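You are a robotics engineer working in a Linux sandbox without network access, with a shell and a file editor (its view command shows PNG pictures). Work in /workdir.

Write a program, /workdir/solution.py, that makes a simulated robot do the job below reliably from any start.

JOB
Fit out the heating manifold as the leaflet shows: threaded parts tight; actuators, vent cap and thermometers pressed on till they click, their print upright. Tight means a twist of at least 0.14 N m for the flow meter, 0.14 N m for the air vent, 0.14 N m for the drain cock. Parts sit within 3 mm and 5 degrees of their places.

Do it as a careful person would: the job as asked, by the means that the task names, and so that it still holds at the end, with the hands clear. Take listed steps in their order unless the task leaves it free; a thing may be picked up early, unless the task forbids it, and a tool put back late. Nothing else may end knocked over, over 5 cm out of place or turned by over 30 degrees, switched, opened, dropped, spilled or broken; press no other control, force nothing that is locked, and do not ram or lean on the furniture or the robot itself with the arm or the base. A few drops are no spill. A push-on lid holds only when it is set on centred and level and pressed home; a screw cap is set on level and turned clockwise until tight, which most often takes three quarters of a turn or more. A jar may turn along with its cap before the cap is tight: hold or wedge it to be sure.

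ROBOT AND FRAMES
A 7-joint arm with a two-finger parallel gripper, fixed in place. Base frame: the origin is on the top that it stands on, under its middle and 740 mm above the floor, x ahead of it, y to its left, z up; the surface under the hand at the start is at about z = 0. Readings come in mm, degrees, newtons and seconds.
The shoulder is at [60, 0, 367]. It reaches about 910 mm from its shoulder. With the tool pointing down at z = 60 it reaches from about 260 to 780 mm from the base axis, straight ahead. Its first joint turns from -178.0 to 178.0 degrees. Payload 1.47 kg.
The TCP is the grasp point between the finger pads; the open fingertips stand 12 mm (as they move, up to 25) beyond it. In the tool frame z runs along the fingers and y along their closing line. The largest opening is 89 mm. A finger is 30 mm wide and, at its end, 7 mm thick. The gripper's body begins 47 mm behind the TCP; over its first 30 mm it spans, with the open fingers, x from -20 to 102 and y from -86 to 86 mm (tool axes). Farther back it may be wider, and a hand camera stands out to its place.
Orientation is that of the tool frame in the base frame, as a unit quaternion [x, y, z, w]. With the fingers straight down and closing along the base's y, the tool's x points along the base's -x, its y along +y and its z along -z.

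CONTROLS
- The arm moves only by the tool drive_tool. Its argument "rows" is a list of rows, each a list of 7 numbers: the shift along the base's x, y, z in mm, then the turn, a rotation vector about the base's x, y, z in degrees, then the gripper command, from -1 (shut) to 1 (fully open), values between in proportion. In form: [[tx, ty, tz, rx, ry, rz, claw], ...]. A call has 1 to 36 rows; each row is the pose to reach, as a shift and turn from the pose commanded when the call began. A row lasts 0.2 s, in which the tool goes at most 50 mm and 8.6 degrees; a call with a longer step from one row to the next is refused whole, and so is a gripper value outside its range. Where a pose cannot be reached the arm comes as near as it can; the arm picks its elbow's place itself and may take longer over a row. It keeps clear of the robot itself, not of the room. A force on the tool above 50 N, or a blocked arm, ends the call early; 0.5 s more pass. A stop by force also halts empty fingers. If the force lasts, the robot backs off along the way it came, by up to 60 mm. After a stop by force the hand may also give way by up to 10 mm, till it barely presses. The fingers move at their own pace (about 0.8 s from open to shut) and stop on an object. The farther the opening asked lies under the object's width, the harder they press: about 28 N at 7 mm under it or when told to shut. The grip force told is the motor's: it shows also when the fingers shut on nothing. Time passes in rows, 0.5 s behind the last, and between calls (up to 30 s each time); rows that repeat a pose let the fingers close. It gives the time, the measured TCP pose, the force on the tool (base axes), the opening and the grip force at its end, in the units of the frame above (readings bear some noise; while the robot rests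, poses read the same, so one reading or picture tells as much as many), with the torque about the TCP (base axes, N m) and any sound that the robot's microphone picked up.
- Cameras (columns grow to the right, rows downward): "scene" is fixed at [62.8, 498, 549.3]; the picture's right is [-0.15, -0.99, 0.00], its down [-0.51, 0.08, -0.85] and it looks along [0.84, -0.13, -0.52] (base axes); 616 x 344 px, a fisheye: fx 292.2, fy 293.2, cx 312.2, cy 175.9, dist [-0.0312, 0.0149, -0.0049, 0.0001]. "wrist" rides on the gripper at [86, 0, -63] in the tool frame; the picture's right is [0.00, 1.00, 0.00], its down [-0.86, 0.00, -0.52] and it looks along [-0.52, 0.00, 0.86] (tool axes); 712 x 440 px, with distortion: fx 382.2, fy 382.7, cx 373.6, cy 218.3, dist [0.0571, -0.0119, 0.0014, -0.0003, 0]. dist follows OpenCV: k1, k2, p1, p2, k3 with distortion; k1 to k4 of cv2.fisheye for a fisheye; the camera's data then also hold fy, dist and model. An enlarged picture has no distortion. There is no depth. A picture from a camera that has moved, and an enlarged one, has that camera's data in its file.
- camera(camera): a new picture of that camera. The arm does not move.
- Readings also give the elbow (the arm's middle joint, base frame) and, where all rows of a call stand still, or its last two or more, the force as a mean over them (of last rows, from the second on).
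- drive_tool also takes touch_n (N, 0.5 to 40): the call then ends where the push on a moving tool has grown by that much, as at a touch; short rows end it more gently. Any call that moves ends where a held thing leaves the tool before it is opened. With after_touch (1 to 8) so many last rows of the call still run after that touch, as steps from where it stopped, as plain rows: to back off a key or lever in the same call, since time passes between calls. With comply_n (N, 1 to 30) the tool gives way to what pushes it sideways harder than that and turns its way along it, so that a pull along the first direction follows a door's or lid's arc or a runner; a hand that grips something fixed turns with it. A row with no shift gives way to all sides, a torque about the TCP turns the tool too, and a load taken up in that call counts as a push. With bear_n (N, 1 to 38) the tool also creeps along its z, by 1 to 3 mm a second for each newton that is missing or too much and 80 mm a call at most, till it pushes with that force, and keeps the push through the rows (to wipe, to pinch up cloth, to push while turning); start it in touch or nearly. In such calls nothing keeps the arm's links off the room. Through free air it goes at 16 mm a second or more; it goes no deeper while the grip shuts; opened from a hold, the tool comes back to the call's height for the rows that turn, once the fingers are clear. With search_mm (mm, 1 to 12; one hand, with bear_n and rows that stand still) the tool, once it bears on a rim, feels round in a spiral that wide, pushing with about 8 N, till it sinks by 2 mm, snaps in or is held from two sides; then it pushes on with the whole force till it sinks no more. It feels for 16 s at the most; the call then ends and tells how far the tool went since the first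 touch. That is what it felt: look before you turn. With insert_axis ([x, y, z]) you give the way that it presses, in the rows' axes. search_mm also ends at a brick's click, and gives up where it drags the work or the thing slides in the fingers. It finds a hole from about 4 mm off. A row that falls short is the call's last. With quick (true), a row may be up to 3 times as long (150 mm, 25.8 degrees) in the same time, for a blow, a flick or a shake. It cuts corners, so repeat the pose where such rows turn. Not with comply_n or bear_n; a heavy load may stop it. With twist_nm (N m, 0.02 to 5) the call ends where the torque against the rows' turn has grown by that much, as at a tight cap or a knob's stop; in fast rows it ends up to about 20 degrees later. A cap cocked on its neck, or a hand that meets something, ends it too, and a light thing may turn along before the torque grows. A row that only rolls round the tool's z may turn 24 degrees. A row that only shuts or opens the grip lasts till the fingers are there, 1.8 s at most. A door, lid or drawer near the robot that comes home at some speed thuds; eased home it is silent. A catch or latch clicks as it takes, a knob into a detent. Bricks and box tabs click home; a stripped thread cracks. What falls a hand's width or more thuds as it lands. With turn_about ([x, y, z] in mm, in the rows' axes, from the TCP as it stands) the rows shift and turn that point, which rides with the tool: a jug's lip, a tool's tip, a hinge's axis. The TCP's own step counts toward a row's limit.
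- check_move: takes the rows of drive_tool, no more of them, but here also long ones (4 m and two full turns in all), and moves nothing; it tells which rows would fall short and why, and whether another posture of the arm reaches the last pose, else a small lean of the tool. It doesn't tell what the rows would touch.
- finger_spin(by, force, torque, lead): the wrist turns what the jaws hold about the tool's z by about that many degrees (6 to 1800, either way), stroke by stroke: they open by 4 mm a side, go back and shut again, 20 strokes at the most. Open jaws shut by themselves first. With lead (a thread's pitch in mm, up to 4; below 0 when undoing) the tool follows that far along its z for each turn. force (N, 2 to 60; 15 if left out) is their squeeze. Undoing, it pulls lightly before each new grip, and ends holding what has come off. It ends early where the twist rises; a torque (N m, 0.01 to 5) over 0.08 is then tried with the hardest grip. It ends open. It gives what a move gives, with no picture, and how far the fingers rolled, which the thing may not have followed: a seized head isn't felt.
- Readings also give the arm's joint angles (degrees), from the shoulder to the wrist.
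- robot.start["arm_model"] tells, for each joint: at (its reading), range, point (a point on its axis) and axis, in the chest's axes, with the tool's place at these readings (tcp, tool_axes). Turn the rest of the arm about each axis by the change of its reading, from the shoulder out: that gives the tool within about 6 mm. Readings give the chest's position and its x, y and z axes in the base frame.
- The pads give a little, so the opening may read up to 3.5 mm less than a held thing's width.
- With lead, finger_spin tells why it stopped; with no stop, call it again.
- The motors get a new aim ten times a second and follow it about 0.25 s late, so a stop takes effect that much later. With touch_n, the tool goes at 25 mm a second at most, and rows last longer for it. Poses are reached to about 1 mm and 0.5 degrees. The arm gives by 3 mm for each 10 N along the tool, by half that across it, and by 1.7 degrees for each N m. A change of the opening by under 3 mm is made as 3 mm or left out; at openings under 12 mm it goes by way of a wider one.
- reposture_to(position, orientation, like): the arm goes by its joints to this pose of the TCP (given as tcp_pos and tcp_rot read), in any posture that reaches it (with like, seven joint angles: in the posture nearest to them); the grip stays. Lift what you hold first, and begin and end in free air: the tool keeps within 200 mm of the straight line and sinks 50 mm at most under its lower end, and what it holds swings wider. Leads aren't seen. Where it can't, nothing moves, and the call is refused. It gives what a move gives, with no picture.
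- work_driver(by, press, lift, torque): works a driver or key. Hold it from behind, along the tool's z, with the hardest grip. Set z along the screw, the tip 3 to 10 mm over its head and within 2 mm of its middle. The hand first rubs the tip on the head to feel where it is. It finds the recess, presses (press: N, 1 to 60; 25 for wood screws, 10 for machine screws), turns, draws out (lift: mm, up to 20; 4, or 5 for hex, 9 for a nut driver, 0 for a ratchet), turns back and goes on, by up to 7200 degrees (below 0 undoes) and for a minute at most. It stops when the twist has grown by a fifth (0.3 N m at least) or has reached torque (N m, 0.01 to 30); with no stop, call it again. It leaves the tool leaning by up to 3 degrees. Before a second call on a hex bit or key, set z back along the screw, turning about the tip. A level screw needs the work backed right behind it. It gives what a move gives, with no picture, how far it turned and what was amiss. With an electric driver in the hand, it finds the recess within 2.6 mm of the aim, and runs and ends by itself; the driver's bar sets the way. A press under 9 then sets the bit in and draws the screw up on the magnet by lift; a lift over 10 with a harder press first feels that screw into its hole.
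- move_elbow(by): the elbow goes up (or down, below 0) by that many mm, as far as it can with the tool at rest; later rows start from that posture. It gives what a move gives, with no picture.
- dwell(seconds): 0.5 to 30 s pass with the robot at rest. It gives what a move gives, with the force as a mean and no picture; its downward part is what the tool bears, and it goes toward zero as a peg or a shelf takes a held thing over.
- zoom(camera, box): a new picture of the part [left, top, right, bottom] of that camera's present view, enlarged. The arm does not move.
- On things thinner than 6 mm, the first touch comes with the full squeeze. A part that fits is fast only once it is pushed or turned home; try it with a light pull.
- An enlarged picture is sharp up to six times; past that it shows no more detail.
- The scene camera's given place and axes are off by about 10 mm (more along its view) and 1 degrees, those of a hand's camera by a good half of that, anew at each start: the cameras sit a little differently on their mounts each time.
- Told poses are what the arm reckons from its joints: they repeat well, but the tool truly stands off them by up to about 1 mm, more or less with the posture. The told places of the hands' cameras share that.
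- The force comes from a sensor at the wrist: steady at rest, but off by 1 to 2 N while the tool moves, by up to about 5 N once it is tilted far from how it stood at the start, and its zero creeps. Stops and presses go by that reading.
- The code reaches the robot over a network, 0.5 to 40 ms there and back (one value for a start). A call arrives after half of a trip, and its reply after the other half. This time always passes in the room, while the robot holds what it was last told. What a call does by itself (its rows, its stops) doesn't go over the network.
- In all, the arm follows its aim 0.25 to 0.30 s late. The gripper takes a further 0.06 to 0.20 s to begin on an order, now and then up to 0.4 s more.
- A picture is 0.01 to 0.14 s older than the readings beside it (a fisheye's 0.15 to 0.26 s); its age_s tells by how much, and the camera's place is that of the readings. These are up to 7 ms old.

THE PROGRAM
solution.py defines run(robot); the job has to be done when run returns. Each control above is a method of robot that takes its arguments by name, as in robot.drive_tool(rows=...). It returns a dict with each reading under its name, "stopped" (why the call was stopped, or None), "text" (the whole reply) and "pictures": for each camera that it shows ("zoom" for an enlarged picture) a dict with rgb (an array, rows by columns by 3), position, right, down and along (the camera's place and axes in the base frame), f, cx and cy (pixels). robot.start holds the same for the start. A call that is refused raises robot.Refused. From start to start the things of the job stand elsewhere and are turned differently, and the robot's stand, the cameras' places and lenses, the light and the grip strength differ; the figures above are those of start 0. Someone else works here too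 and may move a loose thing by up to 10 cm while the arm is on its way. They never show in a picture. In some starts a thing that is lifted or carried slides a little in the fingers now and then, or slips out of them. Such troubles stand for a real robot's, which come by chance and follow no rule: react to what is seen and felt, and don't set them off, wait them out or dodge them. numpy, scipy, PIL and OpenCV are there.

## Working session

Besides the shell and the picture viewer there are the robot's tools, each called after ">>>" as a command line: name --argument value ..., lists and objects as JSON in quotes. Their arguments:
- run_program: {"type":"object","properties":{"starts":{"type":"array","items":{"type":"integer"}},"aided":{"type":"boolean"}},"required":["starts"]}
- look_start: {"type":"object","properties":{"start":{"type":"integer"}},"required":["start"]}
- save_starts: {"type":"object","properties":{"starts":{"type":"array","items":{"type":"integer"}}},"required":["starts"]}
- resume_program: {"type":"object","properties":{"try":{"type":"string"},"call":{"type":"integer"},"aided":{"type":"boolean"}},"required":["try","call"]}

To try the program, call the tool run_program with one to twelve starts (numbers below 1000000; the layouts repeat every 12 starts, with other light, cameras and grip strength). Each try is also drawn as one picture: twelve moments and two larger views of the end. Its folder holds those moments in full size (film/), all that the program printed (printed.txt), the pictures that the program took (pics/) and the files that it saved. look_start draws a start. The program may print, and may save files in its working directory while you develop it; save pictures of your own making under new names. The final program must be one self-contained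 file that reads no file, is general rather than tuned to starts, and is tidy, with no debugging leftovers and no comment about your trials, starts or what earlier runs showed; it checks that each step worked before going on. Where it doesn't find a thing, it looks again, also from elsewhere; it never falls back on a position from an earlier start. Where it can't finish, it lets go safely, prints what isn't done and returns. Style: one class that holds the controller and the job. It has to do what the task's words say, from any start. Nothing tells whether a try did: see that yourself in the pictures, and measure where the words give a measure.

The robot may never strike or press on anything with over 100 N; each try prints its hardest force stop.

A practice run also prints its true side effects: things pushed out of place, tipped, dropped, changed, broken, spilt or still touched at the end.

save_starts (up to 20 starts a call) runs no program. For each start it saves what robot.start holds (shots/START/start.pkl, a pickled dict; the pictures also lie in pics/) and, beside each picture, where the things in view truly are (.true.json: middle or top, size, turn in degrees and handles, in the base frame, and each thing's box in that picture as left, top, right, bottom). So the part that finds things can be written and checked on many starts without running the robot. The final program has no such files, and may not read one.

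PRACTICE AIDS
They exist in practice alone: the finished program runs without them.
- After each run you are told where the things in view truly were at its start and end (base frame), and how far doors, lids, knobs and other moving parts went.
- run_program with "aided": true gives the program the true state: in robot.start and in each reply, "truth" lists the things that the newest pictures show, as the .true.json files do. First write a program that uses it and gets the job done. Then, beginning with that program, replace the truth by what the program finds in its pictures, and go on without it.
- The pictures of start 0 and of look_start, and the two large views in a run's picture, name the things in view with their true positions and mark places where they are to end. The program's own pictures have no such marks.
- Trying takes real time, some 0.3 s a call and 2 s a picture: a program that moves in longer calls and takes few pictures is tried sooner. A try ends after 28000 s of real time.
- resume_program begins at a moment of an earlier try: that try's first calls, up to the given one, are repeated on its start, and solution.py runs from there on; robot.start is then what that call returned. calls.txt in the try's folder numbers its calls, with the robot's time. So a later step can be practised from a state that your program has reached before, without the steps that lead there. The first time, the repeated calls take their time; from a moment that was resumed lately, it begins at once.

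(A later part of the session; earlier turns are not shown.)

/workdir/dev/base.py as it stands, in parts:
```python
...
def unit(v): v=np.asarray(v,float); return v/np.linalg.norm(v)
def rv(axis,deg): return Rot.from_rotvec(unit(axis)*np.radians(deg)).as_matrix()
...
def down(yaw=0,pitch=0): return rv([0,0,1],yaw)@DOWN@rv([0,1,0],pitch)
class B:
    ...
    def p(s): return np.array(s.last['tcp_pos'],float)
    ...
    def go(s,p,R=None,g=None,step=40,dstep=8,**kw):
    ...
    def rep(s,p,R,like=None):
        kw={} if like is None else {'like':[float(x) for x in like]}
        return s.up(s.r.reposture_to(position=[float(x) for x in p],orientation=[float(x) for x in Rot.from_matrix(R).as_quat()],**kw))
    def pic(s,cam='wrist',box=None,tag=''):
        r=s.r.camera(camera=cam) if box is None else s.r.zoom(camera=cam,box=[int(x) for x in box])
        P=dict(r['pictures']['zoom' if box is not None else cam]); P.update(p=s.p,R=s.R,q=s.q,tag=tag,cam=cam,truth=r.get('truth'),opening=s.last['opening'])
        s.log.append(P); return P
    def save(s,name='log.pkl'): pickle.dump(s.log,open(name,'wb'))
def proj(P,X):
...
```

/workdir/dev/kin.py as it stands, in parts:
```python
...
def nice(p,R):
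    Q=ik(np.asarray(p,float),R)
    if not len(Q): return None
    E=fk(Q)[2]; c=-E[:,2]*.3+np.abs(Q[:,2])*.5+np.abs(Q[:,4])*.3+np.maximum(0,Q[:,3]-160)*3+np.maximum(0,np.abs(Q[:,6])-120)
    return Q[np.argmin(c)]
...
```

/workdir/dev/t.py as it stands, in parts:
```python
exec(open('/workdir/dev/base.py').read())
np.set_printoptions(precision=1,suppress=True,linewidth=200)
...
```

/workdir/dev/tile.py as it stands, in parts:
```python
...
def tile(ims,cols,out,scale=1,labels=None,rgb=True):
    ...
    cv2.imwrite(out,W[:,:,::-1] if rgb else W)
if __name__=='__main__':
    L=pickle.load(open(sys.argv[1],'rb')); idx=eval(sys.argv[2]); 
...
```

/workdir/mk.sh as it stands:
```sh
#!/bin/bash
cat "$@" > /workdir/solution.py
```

View /workdir/v/a.png

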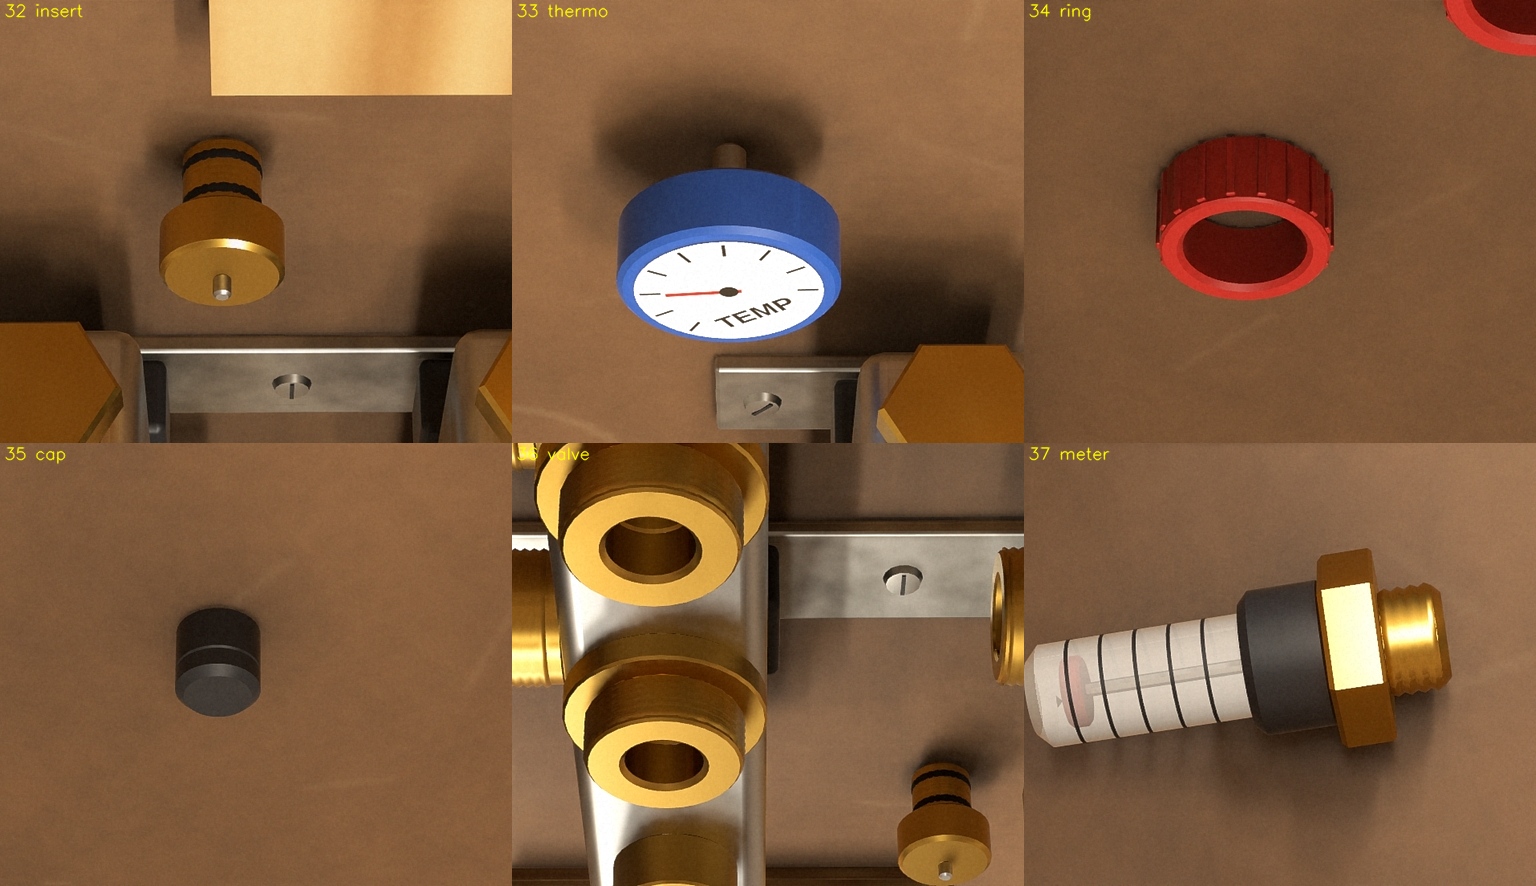

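View /workdir/v/b.png

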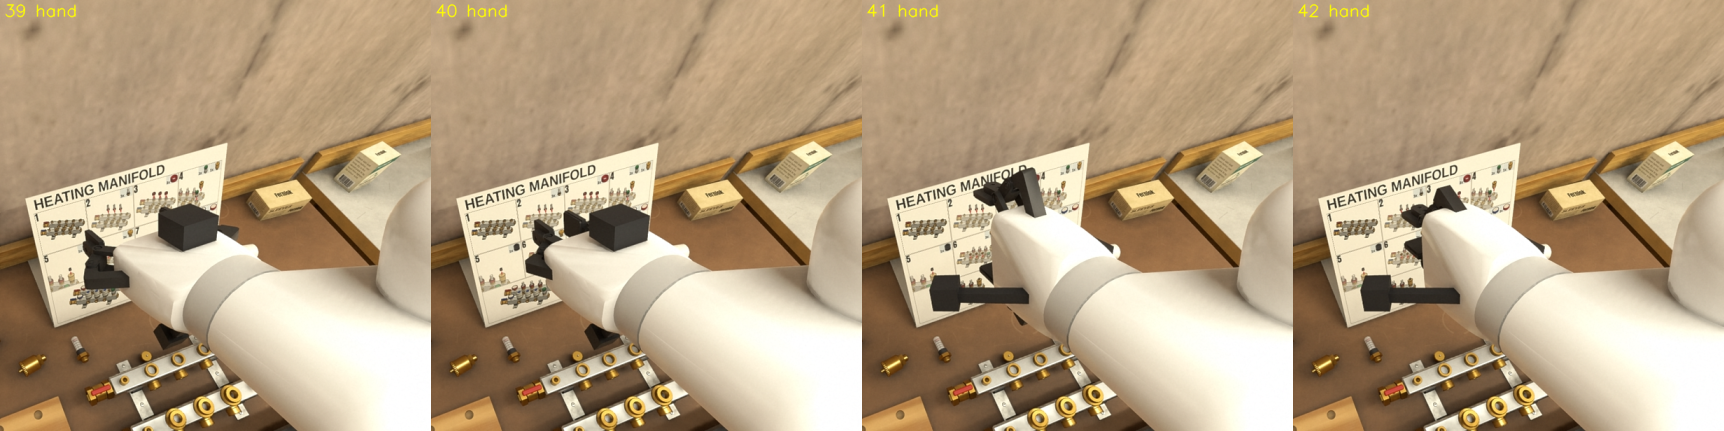

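```bash
cd /workdir; cat > dev/cal1.py <<'E'
exec(open('/workdir/dev/base.py').read())
import sys; sys.path.insert(0,'/workdir/dev'); from tile import tile
from scipy.optimize import least_squares
np.set_printoptions(precision=2,suppress=True,linewidth=200)
L=pickle.load(open('/workdir/runs/007_start11/log.pkl','rb'))
def corr(P,c):
    Q=dict(P); M=np.c_[P['right'],P['down'],P['along']]; M=Rot.from_matrix(M).as_matrix()
    Q['position']=P['position']+M@c[:3]; M=M@Rot.from_rotvec(np.radians(c[3:6])).as_matrix(); Q['right'],Q['down'],Q['along']=M.T
    if len(c)>6:
        Q['f']=P['f']*(1+c[6]/100)
        if 'fy' in P: Q['fy']=P['fy']*(1+c[6]/100)
    return Q
def patch(P,X,half,res,ex=(1,0,0),ey=(0,-1,0)):
    g=np.arange(-half,half+1e-6,res); U,V=np.meshgrid(g,g); pts=X+U.reshape(-1,1)*np.array(ex)+V.reshape(-1,1)*np.array(ey)
    u=proj(P,pts).astype('f4').reshape(len(g),len(g),2)
    return cv2.remap(P['rgb'],u[...,0],u[...,1],cv2.INTER_CUBIC)
def ringfind(im,radii,res,rng):
    f=cv2.GaussianBlur(np.log(im.astype('f4')+25),(0,0),1); gx=cv2.Sobel(f,-1,1,0); gy=cv2.Sobel(f,-1,0,1)
    a=(gx*gx-gy*gy).sum(2); b=(2*gx*gy).sum(2); m=np.sqrt(a*a+b*b); k=1/(m+.3); a*=k;b*=k
    n=int(max(radii)/res)+4; g=np.arange(-n,n+1)*res; U,V=np.meshgrid(g,g); r=np.hypot(U,V); t=np.arctan2(V,U)
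    w=sum(np.exp(-.5*((r-R)/.3)**2)/R for R in radii); w/=w.sum()
    s=cv2.filter2D(a,-1,w*np.cos(2*t))+cv2.filter2D(b,-1,w*np.sin(2*t))
    c=len(s)//2; k=int(rng/res); z=s[c-k:c+k+1,c-k:c+k+1]; j,i=np.unravel_index(z.argmax(),z.shape)
    return np.array([i-k,k-j])*res,z.max()
if __name__=='__main__':
    ports=np.array([[x,y,z] for x,zs in ((315,[64,64,64,64,68]),(224,[64,74,74,74,68])) for y,z in zip((78,138,198,258,318),zs)],float)
    ims=[patch(L[i],ports[k],25,.2) for i in (1,2,3) for k in range(10)]
    tile(ims,10,'/workdir/v/a.png',.7)
E
python3 dev/cal1.py
```

```text
(no output)
```

View /workdir/v/a.png

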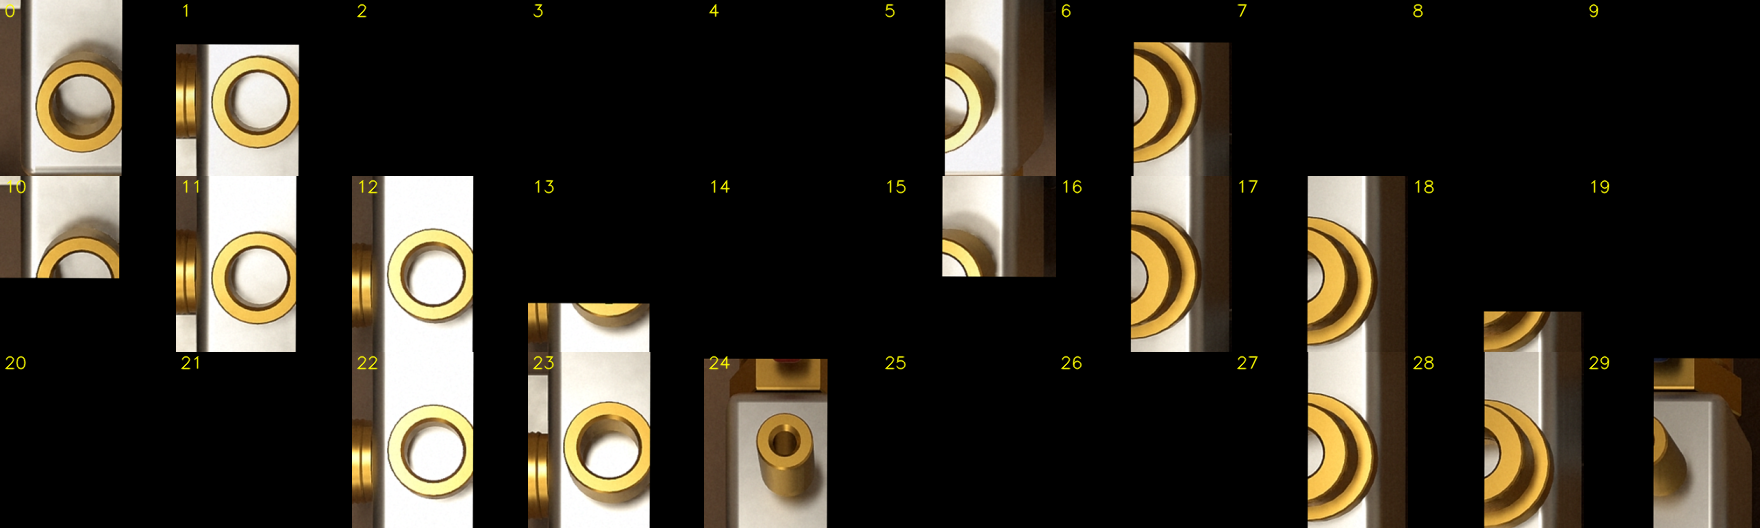

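```bash
cd /workdir; cat > dev/cal2.py <<'E'
src=open('/workdir/dev/cal1.py').read().split("if __name__")[0]; exec(src)
ports=np.array([[x,y,z] for x,zs in ((314,[68,68,68,68,76]),(224,[68,77,77,77,76])) for y,z in zip((78,138,198,258,318),zs)],float)
RAD=[[13,9]]*4+[[8,4.2]]+[[13,9]]+[[14,8]]*3+[[8,4.2]]
L5=pickle.load(open('/workdir/runs/005_start11/log.pkl','rb'))
V=[P for P in L+L5 if P['tag'] in('man','manz')]
c=np.zeros(7)
for it,rng in enumerate((12,5,2,2)):
    obs=[]
    for P in V:
        Q=corr(P,c)
        for k,X in enumerate(ports):
            u=proj(Q,X+np.array([[14,0,0],[-14,0,0],[0,14,0],[0,-14,0]]))
            if (u<2).any() or (u>[710,438]).any() or ('dist' in P and u[:,1].max()>310): continue
            d,s=ringfind(patch(Q,X,18+rng,.2),RAD[k],.2,rng)
            obs.append((P,k,proj(Q,X+[*d,0])[0],s))
    def res(x): return np.concatenate([(proj(corr(P,x[:7]),x[7:].reshape(-1,3)[k])[0]-u)*340/P['f']*(1 if 'dist' not in P else .4) for P,k,u,s in obs])
    o=least_squares(res,np.r_[c,ports.ravel()],loss='cauchy',f_scale=.4); c=o.x[:7]; ports=o.x[7:].reshape(-1,3)
    print(len(obs),c,np.median(np.abs(o.fun)),np.percentile(np.abs(o.fun),90))
print(ports)
pickle.dump((c,ports),open('/workdir/dev/cal11.pkl','wb'))
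ims=[]
for k in (0,2,4,5,7,9):
    A=[]
    for P,kk,u,s in obs:
        if kk==k and 'dist' not in P:
            Q=corr(P,c); d,s=ringfind(patch(Q,ports[k],20,.2),RAD[k],.2,2); A.append(patch(Q,ports[k]+[*d,0],20,.1))
    im=np.mean(A,0).astype('u1'); ims.append(im)
    g=np.arange(-20,20.01,.1); r=np.hypot(*np.meshgrid(g,g)); pr=np.array([im[(abs(r-x)<.08)].mean() for x in np.arange(1,19,.1)]); dp=np.abs(np.gradient(pr))
    print(k,len(A),[(round(1+i*.1,1),round(dp[i],1)) for i in range(1,len(dp)-1) if dp[i]>=dp[i-1] and dp[i]>dp[i+1] and dp[i]>1.5])
tile(ims,6,'/workdir/v/a.png',.6)
E
python3 dev/cal2.py | sed 's/np.float64//g'
```

```text
171 [ 3.12 -3.15  3.97 -0.49  0.65 -0.31  0.14] 0.10663996224814526 0.2994672840916862
167 [ 3.3  -1.9   2.65 -0.34  0.64 -0.34 -0.58] 0.09332479589941936 0.21617110981135731
167 [ 3.28 -2.43  4.14 -0.41  0.65 -0.43 -0.73] 0.10349598302832588 0.2544044925471429
167 [ 3.38 -2.25  3.44 -0.39  0.63 -0.38 -0.62] 0.10052631121833996 0.23342208334018655
[[313.81  81.44  69.18]
 [313.35 141.33  69.21]
 [312.81 201.1   69.15]
 [312.33 260.89  69.34]
 [311.76 321.11  74.91]
 [218.13  80.76  69.63]
 [217.63 140.47  73.21]
 [217.19 200.26  73.33]
 [216.62 260.21  73.02]
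 [215.95 320.25  74.73]]
0 6 [(8.5, (11.9)), (9.2, (27.6)), (9.6, (2.4)), (12.0, (1.9)), (12.5, (21.5)), (12.9, (16.1))]
2 7 [(8.4, (10.2)), (9.2, (23.7)), (9.6, (3.0)), (12.1, (2.5)), (12.4, (19.0)), (12.9, (18.4))]
numpy/_core/fromnumeric.py:3860: RuntimeWarning: Mean of empty slice.
  return _methods._mean(a, axis=axis, dtype=dtype,
numpy/_core/_methods.py:144: RuntimeWarning: invalid value encountered in scalar divide
  ret = ret.dtype.type(ret / rcount)
/workdir/dev/cal2.py:27: RuntimeWarning: invalid value encountered in cast
  im=np.mean(A,0).astype('u1'); ims.append(im)
Traceback (most recent call last):
  File "/workdir/dev/cal2.py", line 28, in <module>
    g=np.arange(-20,20.01,.1); r=np.hypot(*np.meshgrid(g,g)); pr=np.array([im[(abs(r-x)<.08)].mean() for x in np.arange(1,19,.1)]); dp=np.abs(np.gradient(pr))
                                                                           ~~^^^^^^^^^^^^^^^^
IndexError: invalid index to scalar variable.
```

```bash
cd /workdir; cat > dev/cal3.py <<'E'
src=open('/workdir/dev/cal1.py').read().split("if __name__")[0]; exec(src)
c,ports=pickle.load(open('/workdir/dev/cal11.pkl','rb'))
L5=pickle.load(open('/workdir/runs/005_start11/log.pkl','rb'))
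def grid(im,half,res,step=10):
    im=im.copy(); n=len(im)
    for v in np.arange(-(half//step)*step,half+1,step):
        k=int(round((v+half)/res)); k=min(k,n-1)
        im[k,::4]=(0,255,255); im[::4,k]=(0,255,255)
        cv2.putText(im,str(int(v)),(k+2,n-4),0,.35,(255,255,255)); cv2.putText(im,str(int(-v)),(2,k-2),0,.35,(255,255,255))
    return im
def side(P,X,a,half=35,res=.125):
    Q=corr(P,c); X=np.array(X,float); a=unit(a); e=unit(np.cross(a,X-Q['position']))
    return grid(patch(Q,X,half,res,e,-a),half,res,5)
def ax(yaw,tilt): y=np.radians(yaw-90);t=np.radians(tilt); return np.array([np.cos(y)*np.sin(t),np.sin(y)*np.sin(t),np.cos(t)])
if __name__=='__main__':
    ims=[side(L5[0],[416,366,11],ax(93,96)),side(L5[2],[420,473,17],ax(181,88)),side(L5[13],[499,-115,20],ax(-10,90)),side(L[32],[280,31,15],[0,0,1]),side(L[33],[357,20,15],[0,0,1]),side(L[35],[59,514,7],[0,0,1])]
    tile(ims,3,'/workdir/v/a.png',1)
E
python3 dev/cal3.py; sed -i 's/for k in (0,2,4,5,7,9)/for k in (7,8,9)/; s/if kk==k and .dist. not in P/if kk==k/' dev/cal2.py; python3 dev/cal2.py | sed 's/np.float64//g' | tail -3
```

```text
7 19 [(7.0, (2.8)), (8.2, (13.9)), (13.8, (11.7)), (15.1, (3.4))]
8 15 [(8.2, (12.2)), (13.8, (9.5)), (15.0, (2.0))]
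9 9 [(2.7, (2.5)), (3.4, (1.8)), (4.2, (5.4)), (4.6, (5.2)), (7.3, (1.9))]
```

View /workdir/v/a.png

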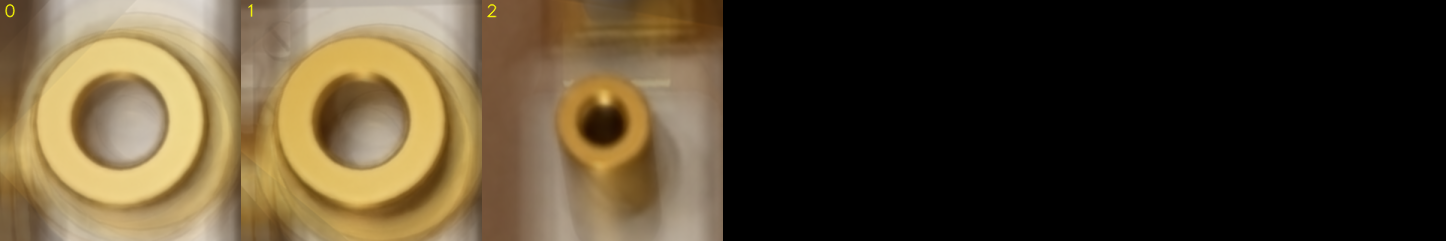

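```bash
cd /workdir; python3 dev/cal3.py
```

```text
(no output)
```

View /workdir/v/a.png

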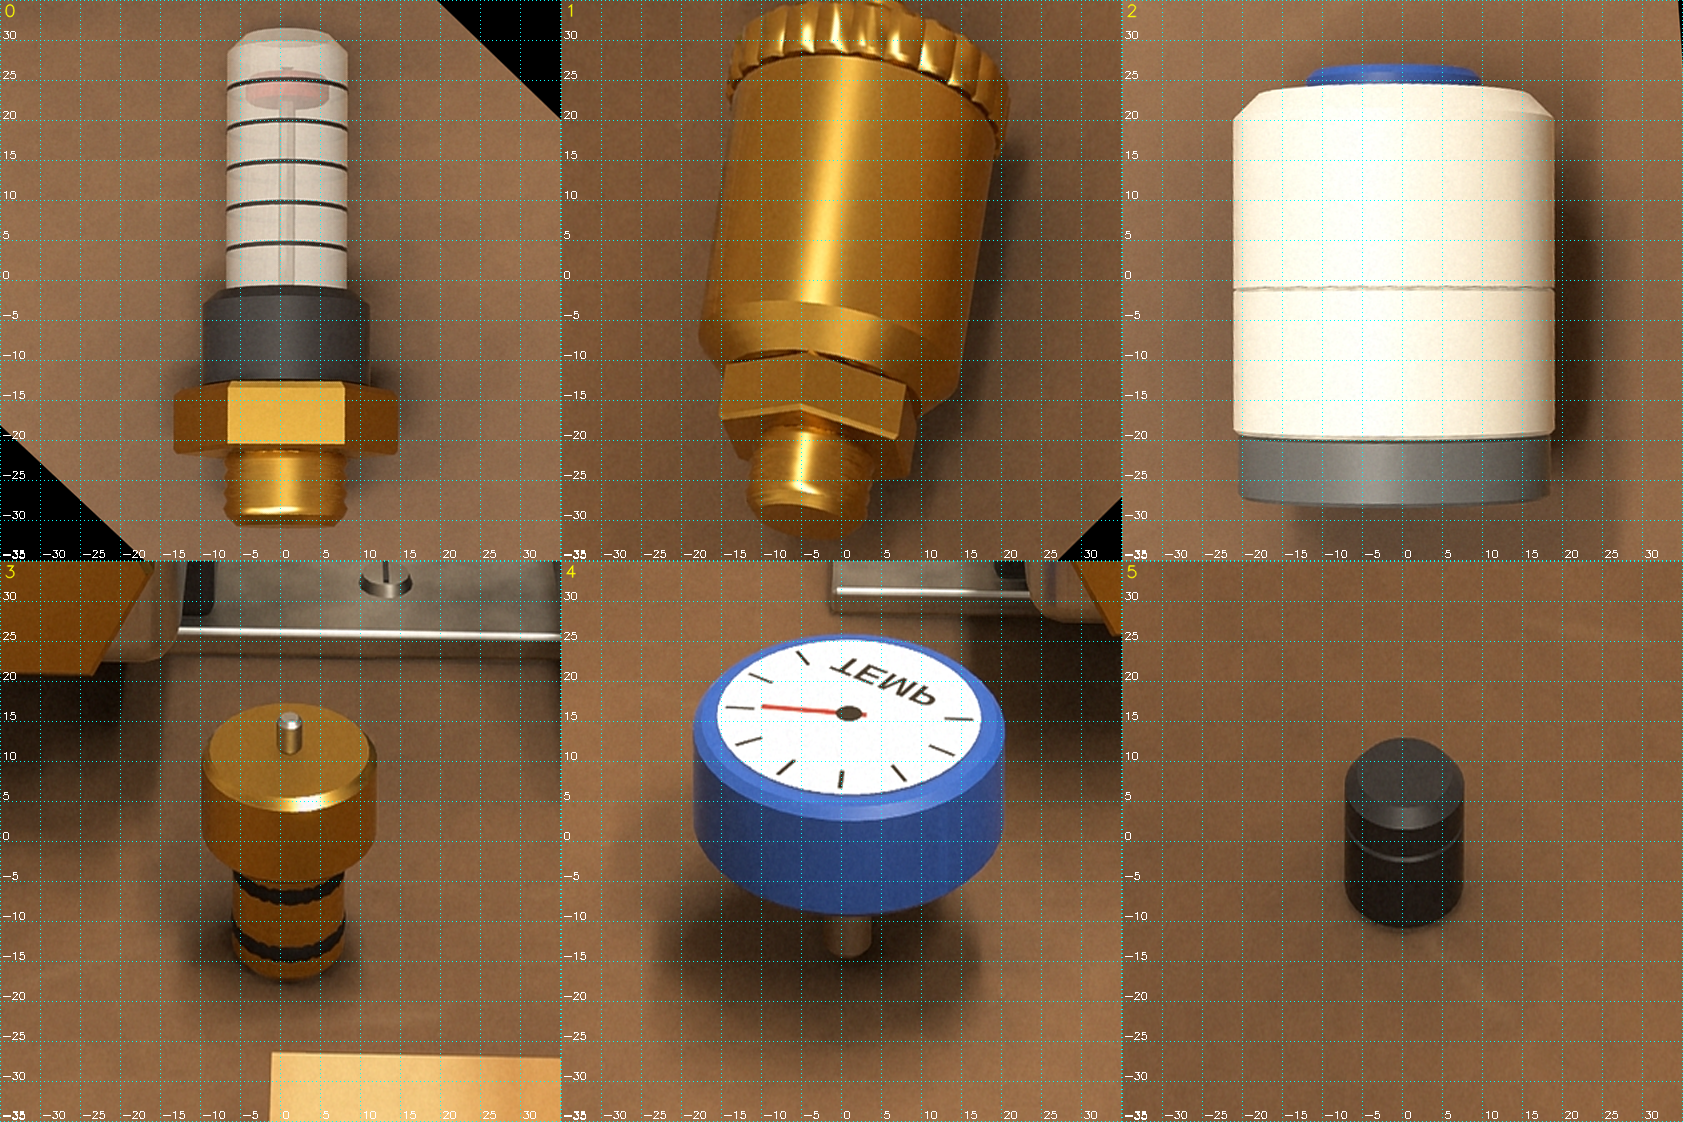

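```bash
cd /workdir
cat > dev/e1.py <<'E'
def run(robot):
    b=B(robot)
    b.go(b.p+[0,0,430-b.p[2]],g=-1)
    az0=np.degrees(np.arctan2(b.p[1],b.p[0]-60))
    A=[-140,-105,-70,-35,0,35,70,105]
    for az in (A if az0<0 else A[::-1]):
        Z=rv([0,0,1],az); p=np.array([60,0,450])+Z@[350,0,0]; R=down(az+90,31)
        q=nice(np.array([410,0,450.]),down(90,31)); q[0]+=az
        b.rep(p,R,q); b.pic(tag='survey')
    b.save()
E
./mk.sh dev/base.py dev/kin.py dev/e1.py; python3 -c "
exec(open('solution.py').read()); print(nice(np.array([410,0,450.]),down(90,31)))"
```

```text
[ 20.77470773 -20.39756059  -0.54774236 120.43670146 -29.09064959
  91.5170378  112.5       ]
```

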